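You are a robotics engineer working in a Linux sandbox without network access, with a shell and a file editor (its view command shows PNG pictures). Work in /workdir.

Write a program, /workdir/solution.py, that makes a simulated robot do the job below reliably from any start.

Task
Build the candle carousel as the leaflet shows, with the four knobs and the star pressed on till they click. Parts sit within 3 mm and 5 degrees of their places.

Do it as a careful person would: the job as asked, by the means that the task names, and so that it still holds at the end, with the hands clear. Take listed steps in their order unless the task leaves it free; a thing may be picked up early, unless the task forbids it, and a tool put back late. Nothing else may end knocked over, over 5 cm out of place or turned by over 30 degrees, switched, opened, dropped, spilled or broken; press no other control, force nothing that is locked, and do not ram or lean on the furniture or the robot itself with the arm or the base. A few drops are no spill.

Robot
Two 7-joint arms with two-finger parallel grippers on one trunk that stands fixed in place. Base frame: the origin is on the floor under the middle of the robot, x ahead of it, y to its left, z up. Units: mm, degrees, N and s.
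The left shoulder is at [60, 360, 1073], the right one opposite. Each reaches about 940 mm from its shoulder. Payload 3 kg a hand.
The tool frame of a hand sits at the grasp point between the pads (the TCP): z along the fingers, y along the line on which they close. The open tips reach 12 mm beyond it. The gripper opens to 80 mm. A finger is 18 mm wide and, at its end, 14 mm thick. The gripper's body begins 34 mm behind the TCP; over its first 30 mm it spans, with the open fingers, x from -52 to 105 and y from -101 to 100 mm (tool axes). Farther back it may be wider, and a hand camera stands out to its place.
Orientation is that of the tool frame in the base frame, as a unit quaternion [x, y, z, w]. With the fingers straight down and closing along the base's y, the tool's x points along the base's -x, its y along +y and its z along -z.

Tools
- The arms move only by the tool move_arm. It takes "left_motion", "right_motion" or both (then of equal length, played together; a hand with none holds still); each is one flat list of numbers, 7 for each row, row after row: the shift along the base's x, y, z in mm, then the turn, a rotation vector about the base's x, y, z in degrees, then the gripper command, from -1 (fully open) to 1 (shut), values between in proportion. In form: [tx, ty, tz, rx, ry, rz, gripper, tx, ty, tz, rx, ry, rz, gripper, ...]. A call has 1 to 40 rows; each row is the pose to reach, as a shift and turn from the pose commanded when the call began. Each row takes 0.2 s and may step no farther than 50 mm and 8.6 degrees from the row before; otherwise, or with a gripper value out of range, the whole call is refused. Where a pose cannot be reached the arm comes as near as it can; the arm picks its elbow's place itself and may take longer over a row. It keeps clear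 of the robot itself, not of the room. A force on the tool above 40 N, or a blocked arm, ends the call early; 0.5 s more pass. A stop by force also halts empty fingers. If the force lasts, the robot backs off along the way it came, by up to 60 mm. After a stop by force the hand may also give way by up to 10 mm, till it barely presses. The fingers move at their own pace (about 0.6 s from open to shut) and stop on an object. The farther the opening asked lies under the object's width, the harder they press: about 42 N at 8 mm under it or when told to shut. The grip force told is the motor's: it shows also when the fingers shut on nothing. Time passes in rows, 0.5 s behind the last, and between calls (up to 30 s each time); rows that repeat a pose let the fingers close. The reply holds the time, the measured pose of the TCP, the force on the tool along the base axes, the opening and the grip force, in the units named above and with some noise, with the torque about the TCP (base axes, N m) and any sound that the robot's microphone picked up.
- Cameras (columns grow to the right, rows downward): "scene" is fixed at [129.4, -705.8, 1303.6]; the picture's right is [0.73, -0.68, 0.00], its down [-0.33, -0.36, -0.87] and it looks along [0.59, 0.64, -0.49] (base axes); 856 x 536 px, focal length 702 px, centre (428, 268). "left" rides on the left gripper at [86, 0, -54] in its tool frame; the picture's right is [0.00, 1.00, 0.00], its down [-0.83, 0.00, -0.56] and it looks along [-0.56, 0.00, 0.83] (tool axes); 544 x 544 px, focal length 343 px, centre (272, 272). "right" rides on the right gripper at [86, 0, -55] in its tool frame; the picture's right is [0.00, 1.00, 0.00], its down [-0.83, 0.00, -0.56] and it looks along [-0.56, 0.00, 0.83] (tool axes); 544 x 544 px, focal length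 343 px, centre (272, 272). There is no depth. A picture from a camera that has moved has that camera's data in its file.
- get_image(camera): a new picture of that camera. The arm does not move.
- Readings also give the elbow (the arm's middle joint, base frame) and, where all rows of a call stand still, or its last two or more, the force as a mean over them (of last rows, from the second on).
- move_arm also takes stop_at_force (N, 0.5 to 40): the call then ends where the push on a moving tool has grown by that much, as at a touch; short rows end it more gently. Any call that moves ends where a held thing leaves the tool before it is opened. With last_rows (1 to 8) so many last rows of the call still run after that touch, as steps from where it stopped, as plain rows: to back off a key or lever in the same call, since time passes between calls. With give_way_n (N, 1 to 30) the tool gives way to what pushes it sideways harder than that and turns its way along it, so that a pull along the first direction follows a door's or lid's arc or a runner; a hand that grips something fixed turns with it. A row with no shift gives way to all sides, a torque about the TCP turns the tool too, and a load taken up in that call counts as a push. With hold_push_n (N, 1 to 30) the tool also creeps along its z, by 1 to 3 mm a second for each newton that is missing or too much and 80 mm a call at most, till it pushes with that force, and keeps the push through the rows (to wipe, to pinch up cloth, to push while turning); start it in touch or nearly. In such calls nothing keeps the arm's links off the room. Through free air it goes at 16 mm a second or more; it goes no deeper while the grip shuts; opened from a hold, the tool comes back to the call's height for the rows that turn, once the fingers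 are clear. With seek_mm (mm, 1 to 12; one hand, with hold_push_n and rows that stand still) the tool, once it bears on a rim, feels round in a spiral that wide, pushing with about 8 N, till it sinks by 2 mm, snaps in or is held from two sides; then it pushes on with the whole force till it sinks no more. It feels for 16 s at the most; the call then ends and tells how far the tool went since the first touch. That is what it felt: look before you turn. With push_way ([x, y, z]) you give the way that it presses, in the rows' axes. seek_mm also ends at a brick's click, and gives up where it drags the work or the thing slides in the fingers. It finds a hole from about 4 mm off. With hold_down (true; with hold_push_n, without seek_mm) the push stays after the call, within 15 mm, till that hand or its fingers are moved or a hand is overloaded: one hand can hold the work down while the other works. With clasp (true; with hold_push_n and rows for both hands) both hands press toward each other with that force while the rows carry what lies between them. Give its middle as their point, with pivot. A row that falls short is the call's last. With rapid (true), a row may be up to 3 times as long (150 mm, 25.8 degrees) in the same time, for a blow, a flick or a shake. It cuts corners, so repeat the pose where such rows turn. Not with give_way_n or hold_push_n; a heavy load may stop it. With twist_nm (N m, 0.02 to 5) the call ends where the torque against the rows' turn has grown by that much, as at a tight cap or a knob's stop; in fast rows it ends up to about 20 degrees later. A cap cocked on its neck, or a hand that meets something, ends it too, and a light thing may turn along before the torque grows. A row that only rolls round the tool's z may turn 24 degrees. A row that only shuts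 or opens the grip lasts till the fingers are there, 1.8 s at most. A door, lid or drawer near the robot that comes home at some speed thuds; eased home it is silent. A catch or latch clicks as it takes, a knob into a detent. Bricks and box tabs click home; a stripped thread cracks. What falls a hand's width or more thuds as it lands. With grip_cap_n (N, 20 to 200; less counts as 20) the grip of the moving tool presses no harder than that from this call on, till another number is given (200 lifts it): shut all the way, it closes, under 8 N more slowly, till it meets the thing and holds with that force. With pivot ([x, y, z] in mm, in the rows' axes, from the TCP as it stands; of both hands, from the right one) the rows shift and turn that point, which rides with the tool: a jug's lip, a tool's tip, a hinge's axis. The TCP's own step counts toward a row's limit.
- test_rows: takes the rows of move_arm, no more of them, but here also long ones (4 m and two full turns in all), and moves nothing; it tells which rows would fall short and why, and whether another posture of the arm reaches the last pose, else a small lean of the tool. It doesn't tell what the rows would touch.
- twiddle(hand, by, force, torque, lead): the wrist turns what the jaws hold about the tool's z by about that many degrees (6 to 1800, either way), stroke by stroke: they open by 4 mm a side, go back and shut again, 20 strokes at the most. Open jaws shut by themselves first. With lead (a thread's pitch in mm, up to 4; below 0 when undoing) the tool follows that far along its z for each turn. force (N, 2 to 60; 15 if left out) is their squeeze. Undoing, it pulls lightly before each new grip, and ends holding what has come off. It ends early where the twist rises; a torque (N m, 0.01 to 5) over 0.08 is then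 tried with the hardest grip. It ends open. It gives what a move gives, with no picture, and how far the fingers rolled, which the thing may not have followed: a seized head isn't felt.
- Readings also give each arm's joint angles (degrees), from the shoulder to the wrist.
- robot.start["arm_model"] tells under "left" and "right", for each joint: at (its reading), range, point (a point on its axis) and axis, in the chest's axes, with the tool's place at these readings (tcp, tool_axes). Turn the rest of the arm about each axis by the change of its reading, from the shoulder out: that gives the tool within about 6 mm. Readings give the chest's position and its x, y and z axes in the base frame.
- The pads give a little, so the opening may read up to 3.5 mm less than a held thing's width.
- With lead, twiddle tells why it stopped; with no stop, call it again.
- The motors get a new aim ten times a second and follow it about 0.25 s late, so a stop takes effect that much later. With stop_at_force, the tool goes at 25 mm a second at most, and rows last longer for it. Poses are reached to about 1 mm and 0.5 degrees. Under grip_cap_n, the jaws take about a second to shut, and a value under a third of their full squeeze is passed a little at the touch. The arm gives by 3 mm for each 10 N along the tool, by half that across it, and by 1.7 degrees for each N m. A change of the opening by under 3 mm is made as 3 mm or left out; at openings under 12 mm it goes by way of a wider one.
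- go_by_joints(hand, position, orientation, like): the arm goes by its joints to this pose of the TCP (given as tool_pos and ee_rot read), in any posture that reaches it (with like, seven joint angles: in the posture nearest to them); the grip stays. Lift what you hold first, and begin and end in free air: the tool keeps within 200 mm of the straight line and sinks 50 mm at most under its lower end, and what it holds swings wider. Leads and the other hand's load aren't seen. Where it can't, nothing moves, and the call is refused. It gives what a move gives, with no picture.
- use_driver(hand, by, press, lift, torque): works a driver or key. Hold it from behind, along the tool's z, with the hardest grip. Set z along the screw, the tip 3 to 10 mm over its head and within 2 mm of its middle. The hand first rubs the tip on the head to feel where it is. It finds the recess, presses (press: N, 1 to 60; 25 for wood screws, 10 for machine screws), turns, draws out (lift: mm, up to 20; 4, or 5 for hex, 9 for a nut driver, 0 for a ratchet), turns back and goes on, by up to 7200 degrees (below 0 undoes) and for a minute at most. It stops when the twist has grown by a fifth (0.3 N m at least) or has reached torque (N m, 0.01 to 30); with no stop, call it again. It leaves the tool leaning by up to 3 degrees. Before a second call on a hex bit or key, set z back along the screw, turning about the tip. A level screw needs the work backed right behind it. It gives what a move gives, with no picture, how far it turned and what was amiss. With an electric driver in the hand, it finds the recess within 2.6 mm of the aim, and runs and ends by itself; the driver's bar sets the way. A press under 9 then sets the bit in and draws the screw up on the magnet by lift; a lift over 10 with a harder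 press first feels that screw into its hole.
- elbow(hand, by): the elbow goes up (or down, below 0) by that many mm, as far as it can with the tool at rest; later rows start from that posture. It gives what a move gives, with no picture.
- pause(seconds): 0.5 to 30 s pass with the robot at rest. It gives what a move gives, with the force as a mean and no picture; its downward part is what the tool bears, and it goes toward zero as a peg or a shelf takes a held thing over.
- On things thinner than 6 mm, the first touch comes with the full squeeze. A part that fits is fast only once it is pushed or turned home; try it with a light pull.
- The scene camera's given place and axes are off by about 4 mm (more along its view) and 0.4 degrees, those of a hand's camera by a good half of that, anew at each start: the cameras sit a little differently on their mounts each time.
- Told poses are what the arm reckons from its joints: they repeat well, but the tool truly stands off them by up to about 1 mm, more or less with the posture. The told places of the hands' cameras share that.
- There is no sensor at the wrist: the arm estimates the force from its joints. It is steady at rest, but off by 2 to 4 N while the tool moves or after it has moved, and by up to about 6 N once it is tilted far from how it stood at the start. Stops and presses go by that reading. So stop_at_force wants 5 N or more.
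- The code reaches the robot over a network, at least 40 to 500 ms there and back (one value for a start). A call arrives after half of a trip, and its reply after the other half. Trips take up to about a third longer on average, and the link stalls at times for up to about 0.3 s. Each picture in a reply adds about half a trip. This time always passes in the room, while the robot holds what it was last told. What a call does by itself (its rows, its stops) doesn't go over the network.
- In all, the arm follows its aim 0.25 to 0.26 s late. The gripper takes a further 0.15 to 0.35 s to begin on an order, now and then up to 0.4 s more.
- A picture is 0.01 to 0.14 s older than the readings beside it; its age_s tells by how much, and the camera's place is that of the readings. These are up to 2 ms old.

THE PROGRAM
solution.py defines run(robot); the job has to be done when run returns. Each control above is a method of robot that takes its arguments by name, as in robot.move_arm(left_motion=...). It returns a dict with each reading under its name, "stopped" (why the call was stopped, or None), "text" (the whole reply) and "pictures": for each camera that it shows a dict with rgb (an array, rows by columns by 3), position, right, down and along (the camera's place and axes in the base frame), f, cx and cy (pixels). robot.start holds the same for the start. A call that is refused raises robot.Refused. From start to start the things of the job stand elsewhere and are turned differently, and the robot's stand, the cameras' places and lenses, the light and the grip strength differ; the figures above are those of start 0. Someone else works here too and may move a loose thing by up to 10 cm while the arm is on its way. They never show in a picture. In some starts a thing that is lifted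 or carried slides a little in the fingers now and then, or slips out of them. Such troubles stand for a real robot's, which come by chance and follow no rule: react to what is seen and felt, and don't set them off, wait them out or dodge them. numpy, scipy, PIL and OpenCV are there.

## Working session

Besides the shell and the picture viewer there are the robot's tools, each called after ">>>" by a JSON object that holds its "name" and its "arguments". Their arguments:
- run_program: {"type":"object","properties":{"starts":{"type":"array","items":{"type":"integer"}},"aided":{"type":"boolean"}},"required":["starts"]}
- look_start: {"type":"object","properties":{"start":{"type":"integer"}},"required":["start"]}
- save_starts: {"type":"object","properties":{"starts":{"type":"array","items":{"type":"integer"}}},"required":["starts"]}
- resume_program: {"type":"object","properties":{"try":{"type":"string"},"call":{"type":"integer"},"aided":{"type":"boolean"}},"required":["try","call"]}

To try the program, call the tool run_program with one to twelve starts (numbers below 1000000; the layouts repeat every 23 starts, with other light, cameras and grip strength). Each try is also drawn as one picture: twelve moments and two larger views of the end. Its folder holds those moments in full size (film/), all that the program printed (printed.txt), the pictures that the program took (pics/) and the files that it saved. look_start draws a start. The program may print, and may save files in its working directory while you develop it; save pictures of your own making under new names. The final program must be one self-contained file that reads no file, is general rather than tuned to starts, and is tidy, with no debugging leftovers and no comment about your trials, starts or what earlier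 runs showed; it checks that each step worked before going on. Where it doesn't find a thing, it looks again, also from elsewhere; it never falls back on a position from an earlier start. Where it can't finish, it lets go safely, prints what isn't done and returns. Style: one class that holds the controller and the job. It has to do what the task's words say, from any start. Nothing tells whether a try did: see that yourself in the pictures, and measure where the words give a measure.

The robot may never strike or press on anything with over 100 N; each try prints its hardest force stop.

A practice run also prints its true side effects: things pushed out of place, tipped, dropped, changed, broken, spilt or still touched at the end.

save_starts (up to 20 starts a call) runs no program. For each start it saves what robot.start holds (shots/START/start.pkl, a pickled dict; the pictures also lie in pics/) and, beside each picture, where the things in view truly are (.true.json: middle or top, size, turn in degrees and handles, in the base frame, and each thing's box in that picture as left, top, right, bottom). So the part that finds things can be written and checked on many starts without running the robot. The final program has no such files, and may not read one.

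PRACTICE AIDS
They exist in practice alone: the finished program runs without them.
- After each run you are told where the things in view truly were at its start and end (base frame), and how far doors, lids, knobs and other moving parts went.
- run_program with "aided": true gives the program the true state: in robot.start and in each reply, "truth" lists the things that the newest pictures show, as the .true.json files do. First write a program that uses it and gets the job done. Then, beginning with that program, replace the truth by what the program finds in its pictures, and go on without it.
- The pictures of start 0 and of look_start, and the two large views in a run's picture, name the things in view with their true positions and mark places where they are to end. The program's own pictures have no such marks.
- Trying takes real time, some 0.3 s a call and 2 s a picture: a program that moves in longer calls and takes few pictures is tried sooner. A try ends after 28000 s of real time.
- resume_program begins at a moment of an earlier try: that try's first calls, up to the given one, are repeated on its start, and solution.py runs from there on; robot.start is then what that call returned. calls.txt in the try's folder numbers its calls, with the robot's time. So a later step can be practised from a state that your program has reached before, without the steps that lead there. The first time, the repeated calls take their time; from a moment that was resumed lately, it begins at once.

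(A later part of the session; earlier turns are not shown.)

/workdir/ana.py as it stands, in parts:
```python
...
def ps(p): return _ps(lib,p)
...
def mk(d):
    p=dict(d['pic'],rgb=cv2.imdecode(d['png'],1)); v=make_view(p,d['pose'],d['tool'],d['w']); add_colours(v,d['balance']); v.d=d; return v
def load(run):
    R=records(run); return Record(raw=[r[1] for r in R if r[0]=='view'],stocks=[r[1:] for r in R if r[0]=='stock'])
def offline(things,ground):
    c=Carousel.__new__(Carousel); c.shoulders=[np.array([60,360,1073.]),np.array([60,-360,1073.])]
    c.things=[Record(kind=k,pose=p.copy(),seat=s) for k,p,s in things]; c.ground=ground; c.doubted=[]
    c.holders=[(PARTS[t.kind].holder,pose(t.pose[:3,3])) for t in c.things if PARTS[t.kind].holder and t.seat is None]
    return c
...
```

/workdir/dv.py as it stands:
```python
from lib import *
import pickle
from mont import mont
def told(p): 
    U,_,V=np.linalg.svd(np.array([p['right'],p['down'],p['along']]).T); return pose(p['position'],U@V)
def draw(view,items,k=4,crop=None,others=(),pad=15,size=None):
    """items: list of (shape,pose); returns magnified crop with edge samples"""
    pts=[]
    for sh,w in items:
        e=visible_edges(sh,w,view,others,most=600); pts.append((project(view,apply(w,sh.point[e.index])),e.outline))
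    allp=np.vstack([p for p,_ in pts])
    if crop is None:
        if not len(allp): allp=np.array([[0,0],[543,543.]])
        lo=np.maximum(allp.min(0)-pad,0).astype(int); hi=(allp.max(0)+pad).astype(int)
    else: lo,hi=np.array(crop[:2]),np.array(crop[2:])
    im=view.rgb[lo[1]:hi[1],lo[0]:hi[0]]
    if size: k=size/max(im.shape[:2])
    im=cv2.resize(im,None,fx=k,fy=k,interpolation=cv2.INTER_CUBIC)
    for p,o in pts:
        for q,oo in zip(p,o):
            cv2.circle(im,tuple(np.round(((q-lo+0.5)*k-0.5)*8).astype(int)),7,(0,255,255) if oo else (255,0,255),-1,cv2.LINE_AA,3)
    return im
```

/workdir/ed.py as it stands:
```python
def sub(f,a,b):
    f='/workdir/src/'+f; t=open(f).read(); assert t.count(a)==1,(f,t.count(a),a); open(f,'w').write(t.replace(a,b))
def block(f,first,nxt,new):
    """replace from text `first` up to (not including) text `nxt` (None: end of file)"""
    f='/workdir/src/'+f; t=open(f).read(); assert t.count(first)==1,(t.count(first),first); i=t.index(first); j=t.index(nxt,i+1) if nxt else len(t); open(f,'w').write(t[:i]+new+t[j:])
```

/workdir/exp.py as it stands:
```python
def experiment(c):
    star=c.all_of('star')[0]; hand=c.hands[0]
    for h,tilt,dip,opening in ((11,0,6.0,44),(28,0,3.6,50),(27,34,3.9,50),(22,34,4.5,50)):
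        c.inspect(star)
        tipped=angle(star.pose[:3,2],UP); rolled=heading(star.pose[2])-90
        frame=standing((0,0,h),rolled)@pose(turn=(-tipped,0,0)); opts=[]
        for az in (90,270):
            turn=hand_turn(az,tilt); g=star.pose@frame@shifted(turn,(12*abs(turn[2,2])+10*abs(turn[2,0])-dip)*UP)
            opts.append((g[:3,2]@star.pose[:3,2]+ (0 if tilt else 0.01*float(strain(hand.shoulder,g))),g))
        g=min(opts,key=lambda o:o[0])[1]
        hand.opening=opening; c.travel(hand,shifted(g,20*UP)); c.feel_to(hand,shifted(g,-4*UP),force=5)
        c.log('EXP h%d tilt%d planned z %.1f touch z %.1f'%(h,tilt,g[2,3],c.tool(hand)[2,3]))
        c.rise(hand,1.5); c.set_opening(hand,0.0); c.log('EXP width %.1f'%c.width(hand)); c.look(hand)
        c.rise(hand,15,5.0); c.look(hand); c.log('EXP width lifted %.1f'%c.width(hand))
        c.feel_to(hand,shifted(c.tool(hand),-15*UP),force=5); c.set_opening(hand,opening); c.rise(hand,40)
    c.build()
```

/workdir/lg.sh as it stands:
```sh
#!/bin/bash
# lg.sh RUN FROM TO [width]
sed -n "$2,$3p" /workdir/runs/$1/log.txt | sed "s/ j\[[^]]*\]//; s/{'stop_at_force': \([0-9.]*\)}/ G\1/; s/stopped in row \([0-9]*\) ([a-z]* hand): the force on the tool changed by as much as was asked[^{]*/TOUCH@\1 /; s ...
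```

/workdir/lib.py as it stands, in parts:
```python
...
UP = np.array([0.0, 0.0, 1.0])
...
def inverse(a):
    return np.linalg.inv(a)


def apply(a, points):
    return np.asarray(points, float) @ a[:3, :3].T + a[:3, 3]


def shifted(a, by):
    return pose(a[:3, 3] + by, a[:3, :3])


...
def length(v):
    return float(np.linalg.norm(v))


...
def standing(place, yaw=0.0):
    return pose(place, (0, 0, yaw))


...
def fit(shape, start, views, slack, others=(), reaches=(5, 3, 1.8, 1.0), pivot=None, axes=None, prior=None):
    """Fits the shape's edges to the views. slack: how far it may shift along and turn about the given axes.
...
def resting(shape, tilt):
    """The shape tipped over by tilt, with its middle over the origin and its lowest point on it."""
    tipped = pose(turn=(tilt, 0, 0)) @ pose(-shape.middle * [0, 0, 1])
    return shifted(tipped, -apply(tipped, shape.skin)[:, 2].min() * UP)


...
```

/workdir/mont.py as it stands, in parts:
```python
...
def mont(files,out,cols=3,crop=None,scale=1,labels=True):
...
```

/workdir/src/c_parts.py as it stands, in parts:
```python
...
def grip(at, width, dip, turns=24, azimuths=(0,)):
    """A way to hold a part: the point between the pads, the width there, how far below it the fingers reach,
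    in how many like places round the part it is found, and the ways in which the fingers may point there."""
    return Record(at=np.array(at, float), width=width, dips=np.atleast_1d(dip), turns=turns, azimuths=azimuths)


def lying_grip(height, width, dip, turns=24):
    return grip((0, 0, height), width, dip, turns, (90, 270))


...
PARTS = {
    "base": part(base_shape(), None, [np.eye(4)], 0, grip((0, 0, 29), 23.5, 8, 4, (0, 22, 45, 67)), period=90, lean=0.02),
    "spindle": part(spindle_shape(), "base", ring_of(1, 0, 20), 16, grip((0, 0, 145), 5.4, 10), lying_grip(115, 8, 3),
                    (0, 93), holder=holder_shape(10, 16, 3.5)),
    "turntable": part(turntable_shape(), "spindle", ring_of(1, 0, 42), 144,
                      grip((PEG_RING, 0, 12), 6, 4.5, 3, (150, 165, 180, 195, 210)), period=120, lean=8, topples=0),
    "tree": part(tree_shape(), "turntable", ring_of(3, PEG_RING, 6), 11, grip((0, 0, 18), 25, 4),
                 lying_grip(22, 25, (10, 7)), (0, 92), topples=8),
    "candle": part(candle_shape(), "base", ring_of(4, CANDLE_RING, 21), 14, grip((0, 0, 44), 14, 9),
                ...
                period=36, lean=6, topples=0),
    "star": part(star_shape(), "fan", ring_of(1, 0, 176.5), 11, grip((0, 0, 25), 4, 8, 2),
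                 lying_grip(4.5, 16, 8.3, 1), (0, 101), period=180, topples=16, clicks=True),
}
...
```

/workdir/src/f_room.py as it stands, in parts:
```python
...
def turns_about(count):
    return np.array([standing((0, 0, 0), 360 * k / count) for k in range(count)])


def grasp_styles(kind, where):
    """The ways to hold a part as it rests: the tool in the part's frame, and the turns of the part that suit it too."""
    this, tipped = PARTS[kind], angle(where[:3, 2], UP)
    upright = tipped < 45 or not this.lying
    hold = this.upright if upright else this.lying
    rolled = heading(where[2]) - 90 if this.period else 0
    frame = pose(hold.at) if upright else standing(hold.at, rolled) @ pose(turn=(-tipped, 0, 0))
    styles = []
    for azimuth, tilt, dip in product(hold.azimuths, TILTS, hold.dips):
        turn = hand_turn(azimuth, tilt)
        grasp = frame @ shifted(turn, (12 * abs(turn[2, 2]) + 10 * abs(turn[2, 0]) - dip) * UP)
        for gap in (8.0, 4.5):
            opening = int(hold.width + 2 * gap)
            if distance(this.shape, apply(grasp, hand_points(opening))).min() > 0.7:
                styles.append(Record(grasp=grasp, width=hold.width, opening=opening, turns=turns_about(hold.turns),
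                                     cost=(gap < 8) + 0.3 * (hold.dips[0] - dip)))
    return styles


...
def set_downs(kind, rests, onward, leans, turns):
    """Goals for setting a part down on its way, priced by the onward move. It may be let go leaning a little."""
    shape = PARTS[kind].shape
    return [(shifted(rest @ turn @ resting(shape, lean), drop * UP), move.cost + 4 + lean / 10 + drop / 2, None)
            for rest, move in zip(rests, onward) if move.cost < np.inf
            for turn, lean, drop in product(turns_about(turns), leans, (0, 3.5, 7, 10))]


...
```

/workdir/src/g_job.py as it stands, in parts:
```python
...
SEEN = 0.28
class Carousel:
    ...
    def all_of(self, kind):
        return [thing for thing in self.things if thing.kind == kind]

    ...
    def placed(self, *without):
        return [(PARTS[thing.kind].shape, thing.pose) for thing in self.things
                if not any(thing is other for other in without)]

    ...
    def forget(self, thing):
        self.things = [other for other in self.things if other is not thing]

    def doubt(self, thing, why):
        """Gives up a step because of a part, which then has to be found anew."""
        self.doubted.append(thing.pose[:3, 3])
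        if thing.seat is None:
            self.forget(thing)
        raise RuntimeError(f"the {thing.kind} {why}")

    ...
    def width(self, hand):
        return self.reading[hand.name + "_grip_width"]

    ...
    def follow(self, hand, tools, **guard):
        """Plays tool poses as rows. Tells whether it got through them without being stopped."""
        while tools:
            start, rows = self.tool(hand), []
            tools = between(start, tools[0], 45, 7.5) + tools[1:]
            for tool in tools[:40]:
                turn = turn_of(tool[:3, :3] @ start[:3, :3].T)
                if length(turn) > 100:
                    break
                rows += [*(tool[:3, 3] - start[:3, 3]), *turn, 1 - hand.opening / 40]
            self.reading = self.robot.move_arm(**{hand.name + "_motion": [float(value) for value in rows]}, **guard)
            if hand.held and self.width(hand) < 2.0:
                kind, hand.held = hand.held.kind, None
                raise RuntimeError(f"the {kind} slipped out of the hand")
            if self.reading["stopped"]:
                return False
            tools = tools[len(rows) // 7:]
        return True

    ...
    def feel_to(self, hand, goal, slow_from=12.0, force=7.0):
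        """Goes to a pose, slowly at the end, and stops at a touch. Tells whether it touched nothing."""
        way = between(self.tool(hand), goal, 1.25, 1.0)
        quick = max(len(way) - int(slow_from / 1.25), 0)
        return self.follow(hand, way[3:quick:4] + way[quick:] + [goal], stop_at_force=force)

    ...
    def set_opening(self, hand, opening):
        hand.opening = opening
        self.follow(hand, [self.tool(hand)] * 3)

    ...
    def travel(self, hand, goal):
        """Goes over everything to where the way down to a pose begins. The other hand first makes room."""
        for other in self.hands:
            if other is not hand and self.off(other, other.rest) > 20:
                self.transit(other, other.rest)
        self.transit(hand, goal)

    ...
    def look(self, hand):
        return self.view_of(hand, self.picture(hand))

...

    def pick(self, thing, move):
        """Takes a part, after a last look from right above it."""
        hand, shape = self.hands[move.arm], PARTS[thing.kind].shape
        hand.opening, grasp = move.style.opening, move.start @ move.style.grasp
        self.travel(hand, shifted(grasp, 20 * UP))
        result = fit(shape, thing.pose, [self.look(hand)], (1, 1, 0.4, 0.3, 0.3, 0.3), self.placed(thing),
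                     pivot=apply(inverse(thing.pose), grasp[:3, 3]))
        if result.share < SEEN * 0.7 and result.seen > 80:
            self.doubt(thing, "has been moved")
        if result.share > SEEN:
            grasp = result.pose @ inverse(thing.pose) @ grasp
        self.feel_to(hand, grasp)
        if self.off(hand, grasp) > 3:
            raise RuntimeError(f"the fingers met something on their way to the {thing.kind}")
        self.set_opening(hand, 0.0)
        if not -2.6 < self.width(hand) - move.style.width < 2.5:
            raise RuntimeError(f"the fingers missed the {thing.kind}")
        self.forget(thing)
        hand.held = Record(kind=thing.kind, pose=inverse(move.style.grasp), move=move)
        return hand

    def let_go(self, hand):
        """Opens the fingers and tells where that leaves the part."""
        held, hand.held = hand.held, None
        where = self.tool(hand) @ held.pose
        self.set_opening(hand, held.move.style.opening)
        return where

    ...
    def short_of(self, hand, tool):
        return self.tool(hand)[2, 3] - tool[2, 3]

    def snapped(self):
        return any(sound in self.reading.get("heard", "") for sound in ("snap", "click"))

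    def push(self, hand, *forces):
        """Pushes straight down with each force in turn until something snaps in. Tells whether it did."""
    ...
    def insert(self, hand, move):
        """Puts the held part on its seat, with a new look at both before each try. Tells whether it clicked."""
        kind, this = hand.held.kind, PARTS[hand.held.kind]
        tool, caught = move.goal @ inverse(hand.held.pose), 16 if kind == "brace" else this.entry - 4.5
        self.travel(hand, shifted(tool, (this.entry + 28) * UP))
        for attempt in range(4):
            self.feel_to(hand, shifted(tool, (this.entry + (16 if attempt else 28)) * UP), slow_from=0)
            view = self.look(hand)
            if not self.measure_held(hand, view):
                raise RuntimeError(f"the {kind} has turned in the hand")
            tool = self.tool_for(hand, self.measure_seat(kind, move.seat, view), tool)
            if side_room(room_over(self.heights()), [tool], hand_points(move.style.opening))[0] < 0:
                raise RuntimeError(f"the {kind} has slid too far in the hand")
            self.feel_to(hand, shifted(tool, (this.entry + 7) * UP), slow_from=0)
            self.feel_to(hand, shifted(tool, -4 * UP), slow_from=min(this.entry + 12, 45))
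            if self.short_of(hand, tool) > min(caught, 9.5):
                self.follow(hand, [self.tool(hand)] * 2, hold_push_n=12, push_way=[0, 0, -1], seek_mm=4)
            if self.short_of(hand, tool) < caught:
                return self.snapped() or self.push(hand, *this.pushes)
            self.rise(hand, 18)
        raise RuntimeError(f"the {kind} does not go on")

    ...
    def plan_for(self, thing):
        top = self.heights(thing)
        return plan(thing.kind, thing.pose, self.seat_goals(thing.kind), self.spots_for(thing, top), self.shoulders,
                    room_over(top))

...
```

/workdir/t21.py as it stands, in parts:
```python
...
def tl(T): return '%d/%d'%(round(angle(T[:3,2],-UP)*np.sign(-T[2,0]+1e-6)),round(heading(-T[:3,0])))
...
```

```bash
cd /workdir; ./lg.sh 012_start2 1 110 170
```

```text
> inspect star(769.2 241.9 759.0 | t100.5 az122 yaw-145.9)  [0]
  #448 1227s r n23 d(-187.7 -492.7 82.5) -> [449.8, -449.9, 1050.2] F[0.8, -0.1, -0.2] w80.0  
  #449 1232s l n20 d(306.3 -187.6 -229.9) -> [756.2, 261.7, 819.6] F[-2.0, -0.2, -0.5] w79.7  
    view 0 (756.0 261.5 820.0 | t179.7 az130 yaw-165.1)
  #451 1236s l n16 d(0.3 0.2 0.0) -> [757.3, 261.8, 819.4] F[-2.0, 0.6, -1.4] w79.7  
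    view 1 (756.7 261.6 819.9 | t179.7 az29 yaw120.1)
   = star(769.4 241.7 757.7 | t99.1 az123 yaw-145.9)
  #453 1239s l n7 d(6.3 -10.9 -37.5) -> [763.2, 251.2, 782.1] F[-1.7, -0.1, -0.6] w43.7  
  #454 1242s l n12 d(0.4 -0.3 -24.2) G5 -> [764.1, 250.8, 760.3] F[-2.8, 1.4, 3.5] w43.7  
EXP h11 tilt0 planned z 761.9 touch z 760.3
  #455 1243s l n2 d(0.0 0.0 1.5) -> [764.2, 250.8, 760.3] F[-2.5, 1.4, 2.3] w43.7  
  #456 1245s l n3 d(0.0 0.0 0.0) -> [764.0, 250.6, 760.3] F[-1.8, 0.9, 3.0] w18.6  
EXP width 18.6
    view 2 (763.5 250.3 760.6 | t180.0 az59 yaw122.9)
  #458 1246s l n5 d(0.0 0.0 15.0) -> [763.3, 250.9, 774.6] F[-1.5, 0.8, -2.1] w18.6  
    view 3 (763.0 250.5 775.1 | t179.9 az29 yaw122.9)
EXP width lifted 18.6
  #460 1249s l n11 d(0.0 0.0 -15.0) G5 -> [763.9, 250.8, 760.5] F[-1.6, -1.0, -1.1] w18.6 TOUCH@11 
  #461 1251s l n3 d(0.0 0.0 0.0) -> [764.0, 250.7, 760.5] F[-1.6, -0.9, -1.0] w43.4  
  #462 1253s l n5 d(0.0 0.0 40.0) -> [763.9, 251.1, 800.4] F[0.7, 0.8, -0.9] w43.4  
> inspect star(769.4 241.7 757.7 | t99.1 az123 yaw-145.9)  [28]
  #463 1256s l n15 d(-7.2 10.6 18.5) -> [756.6, 261.5, 818.5] F[0.0, 0.2, -1.7] w79.4  
    view 4 (756.4 261.1 818.7 | t179.7 az-88 yaw-165.3)
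  #465 1260s l n15 d(0.1 0.2 0.4) -> [756.8, 261.6, 819.3] F[-2.6, 1.3, -0.5] w79.4  
    view 5 (756.5 261.0 819.6 | t179.7 az105 yaw120.2)
   = star(766.8 249.3 758.0 | t100.6 az124 yaw-147.4)
  #467 1263s l n7 d(-5.3 10.6 -38.0) -> [750.9, 272.1, 781.3] F[-2.6, 0.9, -1.5] w49.6  
  #468 1266s l n12 d(0.6 0.1 -24.0) G5 -> [752.2, 272.8, 760.7] F[-1.3, 1.5, -0.9] w49.6 TOUCH@11 
EXP h28 tilt0 planned z 761.3 touch z 760.7
  #469 1267s l n2 d(0.0 0.0 1.5) -> [752.2, 272.8, 761.5] F[-2.0, 1.2, -1.4] w49.6  
  #470 1269s l n3 d(0.0 0.0 0.0) -> [752.2, 272.8, 761.7] F[-2.3, 1.3, -1.2] w28.5  
EXP width 28.5
    view 6 (752.0 272.5 762.0 | t179.9 az103 yaw123.8)
  #472 1271s l n5 d(0.0 0.0 15.0) -> [752.3, 272.2, 776.5] F[-1.3, -0.3, -2.8] w28.5  
    view 7 (752.0 272.1 776.7 | t179.9 az102 yaw123.8)
EXP width lifted 28.5
  #474 1274s l n11 d(0.0 0.0 -15.0) G5 -> [751.8, 272.9, 761.8] F[-2.3, 1.1, -1.2] w28.5  
  #475 1275s l n3 d(0.0 0.0 0.0) -> [751.8, 272.9, 761.8] F[-2.2, 1.1, -1.1] w50.5  
  #476 1277s l n5 d(0.0 0.0 40.0) -> [751.5, 272.1, 801.9] F[-1.1, 0.4, -0.5] w50.5  
> inspect star(766.8 249.3 758.0 | t100.6 az124 yaw-147.4)  [50]
  #477 1280s l n15 d(2.2 -3.2 16.7) -> [754.8, 269.1, 818.2] F[-2.2, 0.0, -0.9] w80.0  
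    view 8 (754.7 268.8 818.4 | t179.6 az131 yaw-165.1)
  #479 1284s l n16 d(-1.1 -0.2 0.4) -> [753.0, 268.7, 818.7] F[-1.1, 0.1, -0.3] w80.0  
    view 9 (753.0 268.6 819.1 | t179.5 az-167 yaw120.1)
   = star(766.7 249.4 758.0 | t100.7 az122 yaw-149.7)
  #481 1288s l n10 d(-0.2 3.2 -34.1) -> [752.8, 272.1, 784.8] F[-1.9, -1.3, -3.1] w49.9  
  #482 1291s l n12 d(-0.0 -0.2 -24.2) G5 -> [753.3, 272.0, 763.4] F[-0.4, -0.5, -1.7] w49.9 TOUCH@12 
EXP h27 tilt34 planned z 764.6 touch z 763.4
  #483 1292s l n2 d(0.0 0.0 1.5) -> [753.0, 272.1, 764.3] F[-1.0, -1.3, -1.7] w49.9  
  #484 1294s l n3 d(0.0 0.0 0.0) -> [753.0, 272.1, 764.3] F[-1.0, -1.4, -1.6] w28.5  
EXP width 28.5
    view 10 (752.6 272.0 764.5 | t145.8 az-58 yaw121.7)
  #486 1296s l n5 d(0.0 0.0 15.0) -> [753.2, 272.2, 779.7] F[-0.3, -0.7, -2.5] w28.5  
    view 11 (752.6 272.2 779.6 | t145.8 az-59 yaw121.7)
EXP width lifted 28.5
  #488 1299s l n11 d(0.0 0.0 -15.0) G5 -> [753.1, 271.9, 764.9] F[-2.0, 0.9, -1.7] w28.5  
  #489 1300s l n3 d(0.0 0.0 0.0) -> [753.1, 271.9, 764.9] F[-2.0, 0.9, -1.5] w50.5  
  #490 1302s l n5 d(0.0 0.0 40.0) -> [753.2, 271.9, 805.0] F[-1.4, 0.2, -2.7] w50.5  
> inspect star(766.7 249.4 758.0 | t100.7 az122 yaw-149.7)  [70]
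  #491 1307s l n20 d(1.1 -2.5 13.6) -> [754.3, 269.6, 818.5] F[-1.8, -1.6, -0.3] w80.0  
    view 12 (753.9 269.5 818.9 | t179.8 az-1 yaw-165.2)
  #493 1311s l n16 d(0.0 -0.2 0.1) -> [754.3, 269.7, 818.5] F[-1.3, 0.1, -1.3] w80.0  
    view 13 (754.1 269.4 818.9 | t179.6 az53 yaw120.1)
   = star(766.7 249.1 758.0 | t100.8 az120 yaw-151.4)
  #495 1315s l n10 d(1.5 -2.0 -33.6) -> [755.8, 267.4, 785.0] F[-0.6, 1.2, -2.8] w49.9  
  #496 1318s l n12 d(-0.0 0.3 -24.1) G5 -> [756.7, 268.0, 763.2] F[-1.5, 1.0, 0.8] w49.9  
EXP h22 tilt34 planned z 764.9 touch z 763.2
  #497 1319s l n2 d(0.0 0.0 1.5) -> [756.5, 267.5, 763.2] F[-1.2, -0.1, -0.6] w49.9  
  #498 1320s l n3 d(0.0 0.0 0.0) -> [756.2, 266.9, 763.8] F[0.0, -1.5, 1.4] w26.4  
EXP width 26.4
    view 14 (755.8 266.7 764.3 | t146.0 az-59 yaw120.0)
  #500 1322s l n5 d(0.0 0.0 15.0) -> [755.9, 267.6, 777.1] F[-2.4, -1.0, -4.0] w14.9  
    view 15 (755.5 267.5 777.2 | t146.1 az-60 yaw120.3)
EXP width lifted 14.9
  #502 1325s l n11 d(0.0 0.0 -15.0) G5 -> [755.7, 267.6, 767.4] F[-0.8, 0.4, -3.0] w14.9 TOUCH@9 
  #503 1326s l n3 d(0.0 0.0 0.0) -> [755.7, 267.6, 767.4] F[-0.7, 0.2, -3.3] w49.9  
  #504 1328s l n5 d(0.0 0.0 40.0) -> [755.9, 267.1, 807.6] F[-0.6, 0.8, -1.9] w49.9  
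> free_hands   [97]
STATE call 504
> advance star  [97]
  #505 1330s l n1 d(0.0 0.0 0.0){'hand': 'left', 'by': 300} -> [756.3, 267.4, 807.5] F[-0.2, 0.7, -2.7] w49.9  {'left hand out of reach, approached as far as the arm can'
 > inspect star(766.7 249.1 758.0 | t100.8 az120 yaw-151.4)  [98]
  #506 1335s l n20 d(-1.5 2.0 11.0) -> [754.4, 269.6, 818.4] F[-1.2, -0.7, -1.0] w80.0  
    view 16 (754.3 269.5 818.9 | t179.7 az-40 yaw-165.3)
  #508 1339s l n16 d(0.4 -0.2 0.1) -> [754.7, 269.1, 818.2] F[-0.2, 1.5, -1.8] w80.0  
    view 17 (754.4 269.1 818.3 | t179.6 az93 yaw119.8)
!! inspect: RuntimeError('the star is not where it was')
!! advance: RuntimeError('the star is not where it was')
> free_hands   [107]
> take_stock   [107]
  #510 1344s l n17 d(-184.7 220.9 171.8) -> [569.7, 490.3, 990.3] F[-0.5, -1.1, -1.9] w80.0  
  #512 1347s l n11 d(150.3 -0.3 -0.3) -> [720.4, 490.1, 989.8] F[-0.4, -0.5, -2.1] w80.0  
  #514 1350s l n12 d(-0.4 -200.1 0.2) -> [719.6, 290.2, 990.0] F[-0.9, 1.3, -1.0] w80.0  
  #516 1353s l n10 d(-149.6 -0.2 0.0) -> [570.4, 289.6, 989.6] F[-1.3, 0.3, -1.8] w80.0  
  #518 1356s l n12 d(-0.4 -199.6 0.4) -> [570.0, 89.9, 989.9] F[-3.2, -0.1, -1.8] w80.0  
  #520 1359s l n11 d(150.0 0.1 0.1) -> [719.5, 89.9, 990.5] F[-0.3, 1.1, -1.0] w80.0  
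  #522 1364s l n21 d(-269.5 360.1 59.5) -> [450.6, 450.3, 1050.5] F[-1.1, 0.8, -1.6] w80.0  
  #523 1367s r n10 d(119.9 19.9 -60.0) -> [570.5, -429.7, 989.8] F[0.1, -1.9, -0.2] w80.0  
  #525 1370s r n10 d(149.5 -0.3 0.2) -> [719.7, -430.5, 990.0] F[-0.3, -1.1, -0.8] w80.0  
  #527 1373s r n12 d(0.3 200.5 0.0) -> [720.2, -229.4, 989.7] F[-0.4, -1.4, -1.9] w80.0  
  #529 1376s r n11 d(-150.2 -0.6 0.3) -> [569.8, -230.8, 990.1] F[-0.5, 0.0, -0.7] w80.0  
  #531 1379s r n12 d(0.2 200.8 -0.1) -> [569.8, -29.4, 990.7] F[-0.1, -2.4, -2.0] w80.0  
  #533 1382s r n11 d(150.2 -0.6 -0.7) -> [719.8, -30.4, 989.9] F[1.3, -0.4, -2.0] w80.0  
   stock base(637.7 42.0 740.6 | t0.1 az43 yaw-92.2) seat 0
   stock spindle(637.7 42.1 760.6 | t0.1 az43 yaw-32.1) seat 0
```

```bash
cd /workdir && cat > t37.py <<'EOF'
from ana import *
D=load(sys.argv[1]); ims=[]
for i in sys.argv[2:]:
    im=mk(D.raw[int(i)]).rgb; ims.append(cv2.resize(im[230:480,147:397],None,fx=1.3,fy=1.3,interpolation=cv2.INTER_CUBIC))
mont(ims,'v/m.png',4,scale=1)
EOF
python t37.py 012_start2 2 3 6 7 10 11 14 15 16 17; grep "stock star\|inspect star\| = star\|!! insp" runs/012_start2/log.txt | tail -9
```

```text
 > inspect star(757.4 264.6 759.3 | t101.3 az119 yaw-152.6)  [166]
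   = star(757.7 264.3 758.1 | t101.0 az119 yaw-152.8)
 > inspect star(625.4 -177.5 759.4 | t0.0 az16 yaw120.1)  [215]
!! inspect: RuntimeError('the star is not where it was')
   stock star(634.7 -169.7 759.5 | t103.3 az10 yaw101.5) seat None
 > inspect star(634.7 -169.7 759.5 | t103.3 az10 yaw101.5)  [287]
   = star(634.9 -170.1 758.3 | t102.3 az10 yaw101.6)
 > inspect star(625.1 -197.5 760.7 | t0.0 az137 yaw44.8)  [335]
!! inspect: RuntimeError('the star is not where it was')
```

View /workdir/v/m.png

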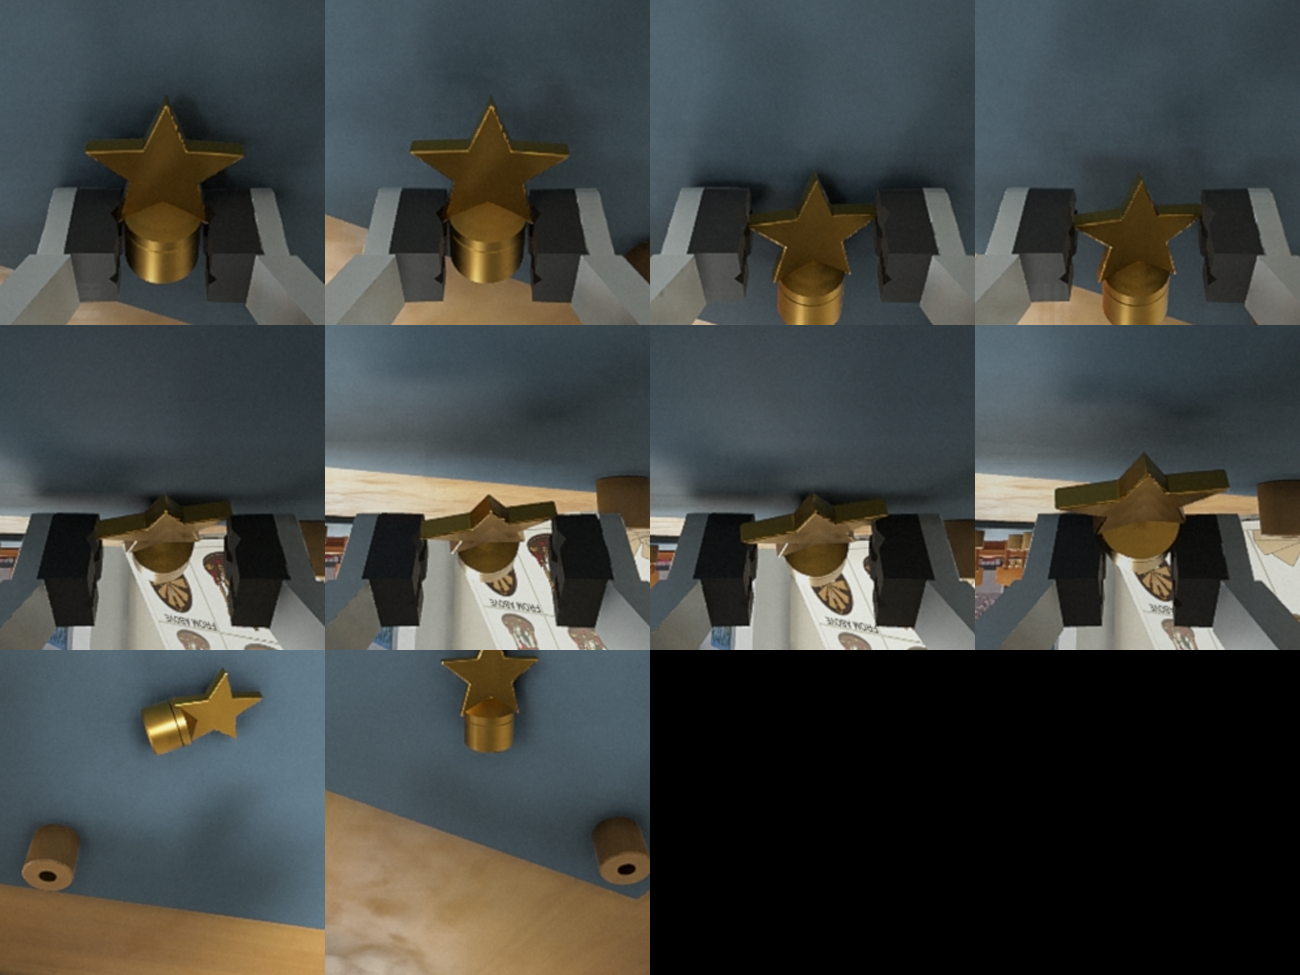

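```bash
cd /workdir && n=$(grep -n "= star(757.7" runs/012_start2/log.txt | cut -d: -f1); ./lg.sh 012_start2 $n $((n+32)) 180; n=$(grep -n "= star(634.9" runs/012_start2/log.txt | cut -d: -f1); ./lg.sh 012_start2 $n $((n+20)) 180
```

```text
   = star(757.7 264.3 758.1 | t101.0 az119 yaw-152.8)
 < plan_for move[13.1 arm0 seatNone open32 pick(755.6 268.1 764.3 | t150.0 az-61 yaw118.8) put(619.8 -179.3 764.9 | t124.8 az20 yaw25.3)]
 > pick star(757.7 264.3 758.1 | t101.0 az119 yaw-152.8) [181]
  #541 1412s l n10 d(9.7 -17.3 -35.3) -> [755.6, 268.3, 784.1] F[-1.4, 1.2, -2.9] w31.6  
    view 32 (755.5 268.0 784.7 | t150.0 az-62 yaw118.5)
  #543 1414s l n11 d(-1.0 1.0 -19.3) G7.0 -> [755.3, 268.8, 764.9] F[-0.4, 1.5, -1.4] w31.6  
  #544 1416s l n3 d(0.0 0.0 0.0) -> [755.2, 268.7, 765.1] F[0.2, 0.7, -1.5] w14.9  
     fit pick 0.36/639 (756.8 265.4 758.6 | t101.8 az119 yaw-152.8) d[-0.9  1.1  0.5]
  #545 1418s l n6 d(0.0 0.0 22.0) -> [754.9, 269.2, 786.9] F[-2.0, 0.8, -5.1] w14.9  
 > set_down left (625.3 -177.3 760.0 | t16.0 az30 yaw120.0)  [193]
  #546 1423s l n22 d(-109.4 -363.1 167.2) -> [646.2, -94.2, 954.8] F[-0.5, 0.5, -2.7] w14.9  
  #547 1426s l n10 d(-26.4 -85.1 -176.8) -> [618.8, -179.1, 777.9] F[0.9, -0.5, -3.9] w14.9  
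    view 33 (618.3 -179.5 777.7 | t125.2 az20 yaw25.3)
     fit measure_held 0.47/624 (624.3 -177.4 773.7 | t16.7 az29 yaw122.6) d[1.6 0.5 2.1]
  < measure_held True
  #549 1429s l n11 d(0.3 0.1 -15.1) G6.0 -> [619.2, -179.3, 763.2] F[-0.4, -0.2, -0.8] w14.9  
  #550 1431s l n3 d(0.0 0.0 0.0) -> [619.0, -179.8, 763.5] F[0.8, -0.3, 1.1] w31.6  
  < let_go (625.4 -177.5 759.4 | t15.7 az29 yaw120.1)
  #551 1432s l n5 d(0.0 0.0 40.0) -> [618.9, -179.1, 802.3] F[-1.5, -0.8, -4.0] w31.9  
STATE call 551
> advance star  [215]
 > inspect star(625.4 -177.5 759.4 | t0.0 az16 yaw120.1)  [215]
  #552 1437s l n21 d(-99.0 368.8 153.7) -> [520.3, 189.3, 955.6] F[-1.5, -1.3, -3.8] w31.9  
  #553 1441s l n15 d(-70.3 260.7 94.4) -> [449.8, 450.8, 1050.5] F[-1.2, 0.8, -2.2] w31.9  
  #554 1445s r n18 d(175.1 271.9 -201.3) -> [625.1, -177.6, 848.3] F[0.5, -1.0, -0.6] w80.0  
    view 34 (625.0 -177.9 848.2 | t180.0 az-98 yaw-180.0)
  #556 1449s r n15 d(0.3 0.1 0.1) -> [625.6, -177.5, 848.5] F[-0.1, 0.3, -1.2] w80.0  
    view 35 (625.6 -177.9 848.4 | t179.8 az87 yaw-105.3)
!! inspect: RuntimeError('the star is not where it was')
   = star(634.9 -170.1 758.3 | t102.3 az10 yaw101.6)
 < plan_for move[14.5 arm1 seatNone open32 pick(639.3 -169.3 764.5 | t150.0 az-170 yaw10.0) put(620.1 -194.4 764.8 | t123.5 az-36 yaw-40.7)]
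 > pick star(634.9 -170.1 758.3 | t102.3 az10 yaw101.6) [296]
  #591 1523s r n18 d(-14.7 -2.6 16.9) -> [643.5, -169.3, 835.7] F[-0.6, -2.7, -3.3] w31.6  
  #592 1525s r n8 d(-4.2 -0.0 -51.2) -> [639.3, -168.4, 784.4] F[0.3, -0.3, -1.8] w31.6  
    view 50 (639.2 -168.5 784.2 | t149.9 az-170 yaw9.6)
  #594 1528s r n11 d(1.3 -0.6 -19.7) G7.0 -> [640.3, -168.3, 764.7] F[1.2, -1.4, -0.9] w31.6  
  #595 1530s r n3 d(0.0 0.0 0.0) -> [640.5, -168.7, 765.0] F[1.0, -0.9, -1.7] w14.9  
     fit pick 0.31/617 (636.3 -169.8 758.5 | t102.5 az9 yaw101.3) d[1.4 0.3 0.2]
  #596 1531s r n6 d(0.0 0.0 22.0) -> [640.1, -169.6, 786.8] F[0.6, -0.7, -2.3] w14.9  
 > set_down right (624.8 -197.8 760.0 | t16.0 az-45 yaw45.0)  [311]
  #597 1537s r n24 d(-20.0 -24.8 103.6) -> [620.5, -193.8, 890.6] F[0.5, -3.8, -2.2] w14.9  
    view 51 (619.9 -193.7 890.0 | t123.2 az-36 yaw-40.8)
     fit measure_held 0.43/594 (625.1 -197.3 886.9 | t13.8 az-46 yaw43.6) d[ 0.4 -0.1  6.6]
  < measure_held True
  #599 1544s r n33 d(-0.9 -0.7 -128.8) G6.0 -> [619.8, -194.2, 763.5] F[-0.8, -2.9, 1.8] w14.9  
  #600 1546s r n3 d(0.0 0.0 0.0) -> [619.8, -193.9, 763.8] F[-0.6, -1.5, -1.6] w31.6  
  < let_go (625.1 -197.5 760.7 | t15.8 az-45 yaw44.8)
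```

```bash
cd /workdir && cat > /tmp/e4.py <<'EOF'
import sys; sys.path.insert(0,'/workdir')
from ed import *
sub('c_parts.py','lying_grip(4.5, 16, 8.3, 1), (0, 101), period=180, topples=16','lying_grip(29.5, 29.5, 2.5, 1), (0, 101), period=180, topples=9')
sub('c_parts.py','lying_grip(22, 25, (10, 7))','lying_grip(20, 25, (10, 7))')
sub('c_parts.py','grip((0, 0, 25), 4, 8, 2)','grip((0, 0, 26), 3.5, 7, 2)')
sub('f_room.py','''            for turn, lean, drop in product(turns_about(turns), leans, (0, 3.5, 7, 10))]''','''            for turn, lean, drop in product(turns_about(turns), leans, (0, 3.5, 7) if kind == "knob" else (0, 3.5))]''')
sub('f_room.py','''width=hold.width, opening=opening, turns=turns_about(hold.turns),
                                     cost=(gap < 8) + 0.3 * (hold.dips[0] - dip)))''','''width=hold.width, opening=opening, turns=turns_about(hold.turns),
                                     deeper=0 if upright else 4, cost=(gap < 8) + 0.3 * (hold.dips[0] - dip)))''')
sub('g_job.py','self.width(hand) < 2.0:','self.width(hand) < 0.8:')
block('g_job.py','    def pick(','    def let_go(','''    def pick(self, thing, move):
        """Takes a part, after a last look from right above it. For a lying part the fingers feel for the floor."""
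        hand, shape = self.hands[move.arm], PARTS[thing.kind].shape
        hand.opening, grasp = move.style.opening, move.start @ move.style.grasp
        self.travel(hand, shifted(grasp, 20 * UP))
        centre = apply(inverse(thing.pose), grasp[:3, 3])
        result = fit(shape, thing.pose, [self.look(hand)], (1, 1, 0.1, 0.3, 0.3, 0.3), self.placed(thing), pivot=centre)
        shift = apply(result.pose, centre) - grasp[:3, 3]
        if result.seen > 80 and (result.share < SEEN * 0.7 or length(shift) > 6):
            self.doubt(thing, "has been moved")
        if result.share > SEEN:
            grasp = shifted(grasp, grasp[:3, 1] * (shift @ grasp[:3, 1]))
        self.feel_to(hand, shifted(grasp, -move.style.deeper * UP), force=6)
        if self.short_of(hand, grasp) > 3:
            raise RuntimeError(f"the fingers met something on their way to the {thing.kind}")
        self.set_opening(hand, 0.0)
        if not -2.6 < self.width(hand) - move.style.width < 2.5:
            raise RuntimeError(f"the fingers missed the {thing.kind}")
        self.forget(thing)
        where = inverse(shifted(grasp, self.short_of(hand, grasp) * UP)) @ grasp @ inverse(move.style.grasp)
        hand.held = Record(kind=thing.kind, pose=where, move=move)
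        return hand

''')
EOF
python /tmp/e4.py && python build.py && mv exp.py exp_star.py && cat > t38.py <<'EOF'
from t21 import *
D=load('011_start2'); d=D.raw[119]
c=offline(d['things'],D.stocks[0][1]); c.holders=offline(*D.stocks[0]).holders
s=c.all_of('star')[0]
for yaw in range(0,360,30):
    s.pose=standing((769,241,748),yaw)@resting(PARTS['star'].shape,101)
    t=time.time(); m=c.plan_for(s)
    print(yaw,'%.0fs'%(time.time()-t), 'NOWAY' if m.cost==np.inf else '[%.1f %s %s>%s seat %s goal %s]'%(m.cost,'LR'[m.arm],tl(m.start@m.style.grasp),tl(m.goal@m.style.grasp),m.seat,ps(m.goal)))
EOF
python t38.py
```

```text
0 1s [11.6 L 18/90>-74/-165 seat None goal (628.9 -172.0 752.6 | t9.0 az15 yaw105.0)]
30 2s [8.3 L 0/-60>0/-150 seat None goal (592.9 -144.2 750.1 | t101.0 az-150 yaw-60.0)]
60 2s [7.5 L 0/-30>0/-150 seat None goal (592.9 -144.2 750.1 | t101.0 az-150 yaw-60.0)]
90 1s [14.1 L 18/180>-74/-165 seat None goal (628.9 -172.0 752.6 | t9.0 az15 yaw105.0)]
120 1s [11.7 L 18/-150>-74/-165 seat None goal (628.9 -172.0 752.6 | t9.0 az15 yaw105.0)]
150 1s [8.9 L 30/-120>-71/-122 seat 0 goal (637.8 43.2 916.0 | t0.1 az55 yaw148.3)]
180 1s [3.7 L 34/-90>-67/-107 seat 0 goal (637.8 43.2 916.0 | t0.1 az55 yaw163.3)]
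210 1s [3.1 L 34/-60>-67/-107 seat 0 goal (637.8 43.2 916.0 | t0.1 az55 yaw163.3)]
240 1s [3.1 L 34/-30>-67/-107 seat 0 goal (637.8 43.2 916.0 | t0.1 az55 yaw163.3)]
270 1s [3.1 L 34/0>-67/-107 seat 0 goal (637.8 43.2 916.0 | t0.1 az55 yaw163.3)]
300 1s [4.4 L 34/30>-67/-107 seat 0 goal (637.8 43.2 916.0 | t0.1 az55 yaw163.3)]
330 1s [8.7 L 25/60>-67/-165 seat None goal (628.9 -172.0 749.1 | t9.0 az15 yaw105.0)]
```

```bash
cd /workdir && cat > /tmp/e5.py <<'EOF'
import sys; sys.path.insert(0,'/workdir')
from ed import *
sub('f_room.py','deeper=0 if upright else 4,','lying=not upright,')
sub('g_job.py','shifted(grasp, -move.style.deeper * UP), force=6)','shifted(grasp, -4 * move.style.lying * UP), force=6)')
sub('g_job.py','''                return self.snapped() or self.push(hand, *this.pushes)
''','''                return self.snapped() or not (this.clicks and move.style.lying) and self.push(hand, *this.pushes)
''')
EOF
python /tmp/e5.py && python build.py
```

```text
(no output)
```

>>> {"name": "resume_program", "arguments": {"try": "011_start2", "call": 447, "aided": true}}

```text
start 2: the program ran to its end; ended at 1291 s after 26 calls; force stops 0; side effects: none; picture: runs/013_start2/film.png
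truly, at the start (base frame, mm): carousel base middle [713.0, 48.0, 758.0], turned -95.0 degrees; steel spindle middle [825.0, 235.0, 833.0], turned -90.0 degrees; white turntable middle [583.0, 438.0, 763.0], turned -49.0 degrees; fir tree middle [679.0, 218.0, 775.0], turned 125.0 degrees; fir tree middle [617.0, 201.0, 775.0], turned 109.0 degrees; fir tree middle [660.0, 331.0, 775.0], turned 149.0 degrees; turned pillar middle [855.0, -110.0, 814.0], turned -90.0 degrees; turned pillar middle [855.0, -165.0, 814.0], turned -90.0 degrees; turned pillar middle [795.0, -110.0, 814.0], turned -90.0 degrees; turned pillar middle [795.0, -165.0, 814.0], turned -90.0 degrees; red cross brace middle [905.0, -305.0, 754.0], turned -138.0 degrees; little red candle middle [700.0, -120.0, 778.0], turned -90.0 degrees; little red candle middle [700.0, -186.0, 778.0], turned -90.0 degrees; little red candle middle [700.0, -252.0, 778.0], turned -90.0 degrees; little red candle middle [700.0, -318.0, 778.0], turned -90.0 degrees; fan wheel middle [818.0, 429.0, 759.0], turned -125.0 degrees
truly, at the end (base frame, mm): carousel base middle [638.0, 41.0, 758.0], turned -92.0 degrees; steel spindle middle [638.0, 41.0, 843.0], turned -123.0 degrees; white turntable middle [638.0, 41.0, 795.0], turned 3.0 degrees; fir tree middle [667.0, 59.0, 815.0], turned 16.0 degrees; fir tree middle [640.0, 8.0, 815.0], turned 161.0 degrees; fir tree middle [609.0, 56.0, 815.0], turned 106.0 degrees; turned pillar middle [587.0, -6.0, 824.0], turned -44.0 degrees; turned pillar middle [591.0, 92.0, 824.0], turned -105.0 degrees; turned pillar middle [685.0, -10.0, 824.0], turned -30.0 degrees; turned pillar middle [689.0, 89.0, 824.0], turned -12.0 degrees; red cross brace middle [638.0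, 42.0, 877.0], turned -137.0 degrees; little red candle middle [719.0, 39.0, 791.0], turned -91.0 degrees; little red candle middle [635.0, -40.0, 791.0], turned -64.0 degrees; little red candle middle [557.0, 44.0, 791.0], turned -47.0 degrees; little red candle middle [641.0, 122.0, 791.0], turned -51.0 degrees; fan wheel middle [638.0, 41.0, 905.0], turned 177.0 degrees
The carousel is built.
```

```bash
cd /workdir; ./lg.sh 013_start2 1 70 180
```

```text
> free_hands   [0]
STATE call 447
> advance star  [0]
 > inspect star(769.2 241.9 759.0 | t100.5 az122 yaw-145.9)  [0]
  #448 1227s r n23 d(-187.7 -492.7 82.5) -> [449.9, -450.0, 1050.2] F[1.0, 0.0, 0.1] w80.0  
  #449 1232s l n20 d(306.4 -187.6 -230.0) -> [756.5, 262.1, 819.4] F[-1.7, -0.1, -0.5] w79.7  
    view 0 (756.3 261.7 819.9 | t179.6 az130 yaw-165.0)
  #451 1236s l n16 d(0.0 -0.2 0.2) -> [756.8, 261.9, 819.7] F[-1.2, 1.2, -1.2] w79.7  
    view 1 (756.4 261.6 820.2 | t179.9 az-8 yaw120.0)
   = star(769.5 241.6 757.7 | t99.3 az123 yaw-146.0)
 < plan_for move[3.0 arm0 seat0 open45 pick(753.8 266.1 766.0 | t146.0 az-57 yaw122.5) put(632.9 31.4 943.4 | t114.8 az67 yaw67.1)]
 > pick star(769.5 241.6 757.7 | t99.3 az123 yaw-146.0) [15]
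  #453 1240s l n10 d(-3.0 4.2 -33.7) -> [754.1, 265.8, 785.9] F[-2.6, -0.6, -1.0] w44.6  
    view 2 (753.4 265.8 786.3 | t146.3 az-58 yaw122.3)
  #455 1244s l n12 d(-0.3 0.3 -23.9) G6 -> [753.3, 266.4, 763.4] F[-0.2, 0.0, -0.4] w44.6  
  #456 1245s l n3 d(0.0 0.0 0.0) -> [753.4, 266.3, 763.3] F[-1.1, 0.2, 0.4] w28.2  
     fit pick 0.28/493 (767.7 244.1 758.1 | t100.0 az122 yaw-146.2) d[-1.8  2.5  0.4]
  #457 1247s l n6 d(0.0 0.0 22.0) -> [753.3, 266.2, 784.2] F[0.2, -0.4, -3.0] w28.2  
 > seat_part left [26]
  > insert left [26]
  #458 1252s l n22 d(-107.5 -209.1 191.3) -> [645.3, 57.4, 976.6] F[0.1, -2.1, -1.6] w28.2  
  #459 1254s l n5 d(-11.4 -23.6 6.2) -> [634.1, 33.6, 981.7] F[-2.0, 0.0, -2.7] w28.2  
  #460 1255s l n1 d(-0.2 0.2 1.1) G7.0 -> [634.3, 33.4, 983.0] F[-1.7, 0.4, -2.5] w28.2  
    view 3 (633.8 32.9 982.9 | t114.7 az67 yaw66.8)
     fit measure_held 0.47/468 (637.8 41.4 954.9 | t2.9 az77 yaw149.2) d[2.4 4.7 1.4]
   < measure_held True
    > follow_base .  [38]
     fit follow_base 0.53/244 (638.5 40.7 740.0 | t0.0 az20 yaw-91.8) d[ 0.9 -2.3 -0. ]
    < follow_base True
     fit measure_seat 0.61/2584 (637.7 41.1 896.2 | t1.1 az152 yaw-75.4) d[-0.8  0.4  4.2]
   < measure_seat (637.3 41.3 920.7 | t1.1 az152 yaw-91.8)
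  #462 1258s l n4 d(-1.8 -1.8 -16.9) G7.0 -> [632.5, 31.9, 965.4] F[-2.2, 0.2, -2.3] w28.2  
  #463 1262s l n19 d(0.0 -0.3 -21.3) G7.0 -> [632.8, 31.9, 945.5] F[-1.0, -0.7, 0.3] w28.2  
  < insert False
  #464 1264s l n3 d(0.0 0.0 0.0) -> [632.9, 31.9, 944.4] F[-1.8, -0.9, -0.7] w45.3  
  < let_go (637.7 41.5 918.0 | t1.4 az152 yaw149.2)
  #465 1266s l n5 d(0.0 0.0 45.0) -> [632.8, 31.6, 989.7] F[-0.1, 0.3, -1.6] w45.3  
    view 4 (632.4 30.9 989.4 | t111.9 az67 yaw67.6)
  > follow_base .  [60]
     fit follow_base 0.60/427 (638.0 40.4 740.0 | t0.0 az43 yaw-92.0) d[-0.5 -0.3 -0. ]
  < follow_base True
  > check_seat star(638.0 40.4 916.5 | t0.0 az43 yaw149.0) .  [60]
   > stands_at star(638.0 40.4 916.5 | t0.0 az43 yaw149.0) .  [60]
     fit stands_at 0.55/376 (637.7 41.6 915.5 | t0.6 az38 yaw-30.2) d[-0.3  1.2 -1. ]
   < stands_at -1.0326083398871333
   > press_on_top star(638.0 40.4 916.5 | t0.0 az43 yaw-30.2) -1.0326083398871333  [61]
  #467 1273s l n20 d(5.2 8.8 -9.1) -> [637.7, 40.6, 980.5] F[-2.0, 0.3, -0.2] w0.0  
  #468 1276s l n17 d(0.3 -0.2 -20.9) G7.0 -> [637.5, 39.7, 967.9] F[-1.1, -0.3, -0.6] w0.0 TOUCH@15 {'heard': 'snap'}
    > push left 20 30  [75]
  #469 1279s l n26 d(0.0 0.0 -30.0) G20 -> [638.5, 39.0, 967.8] F[-1.2, 0.5, 1.4] w0.0 TOUCH@12 
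  #470 1283s l n34 d(0.0 0.0 -40.0) G28.6 -> [640.2, 38.6, 967.8] F[-1.2, 1.3, 2.5] w0.0 TOUCH@16 
    < push False
  #471 1284s l n4 d(0.0 0.0 25.0) -> [640.4, 39.0, 992.0] F[-1.6, -0.5, -1.9] w0.0  
  < check_seat True
  #472 1289s l n21 d(-190.4 411.0 58.0) -> [450.0, 449.8, 1049.9] F[-3.3, 0.9, 0.0] w0.0  
  #473 1291s r n6 d(-0.2 -0.2 0.0) -> [450.2, -449.9, 1050.0] F[0.4, -1.1, -2.0] w80.0  
```

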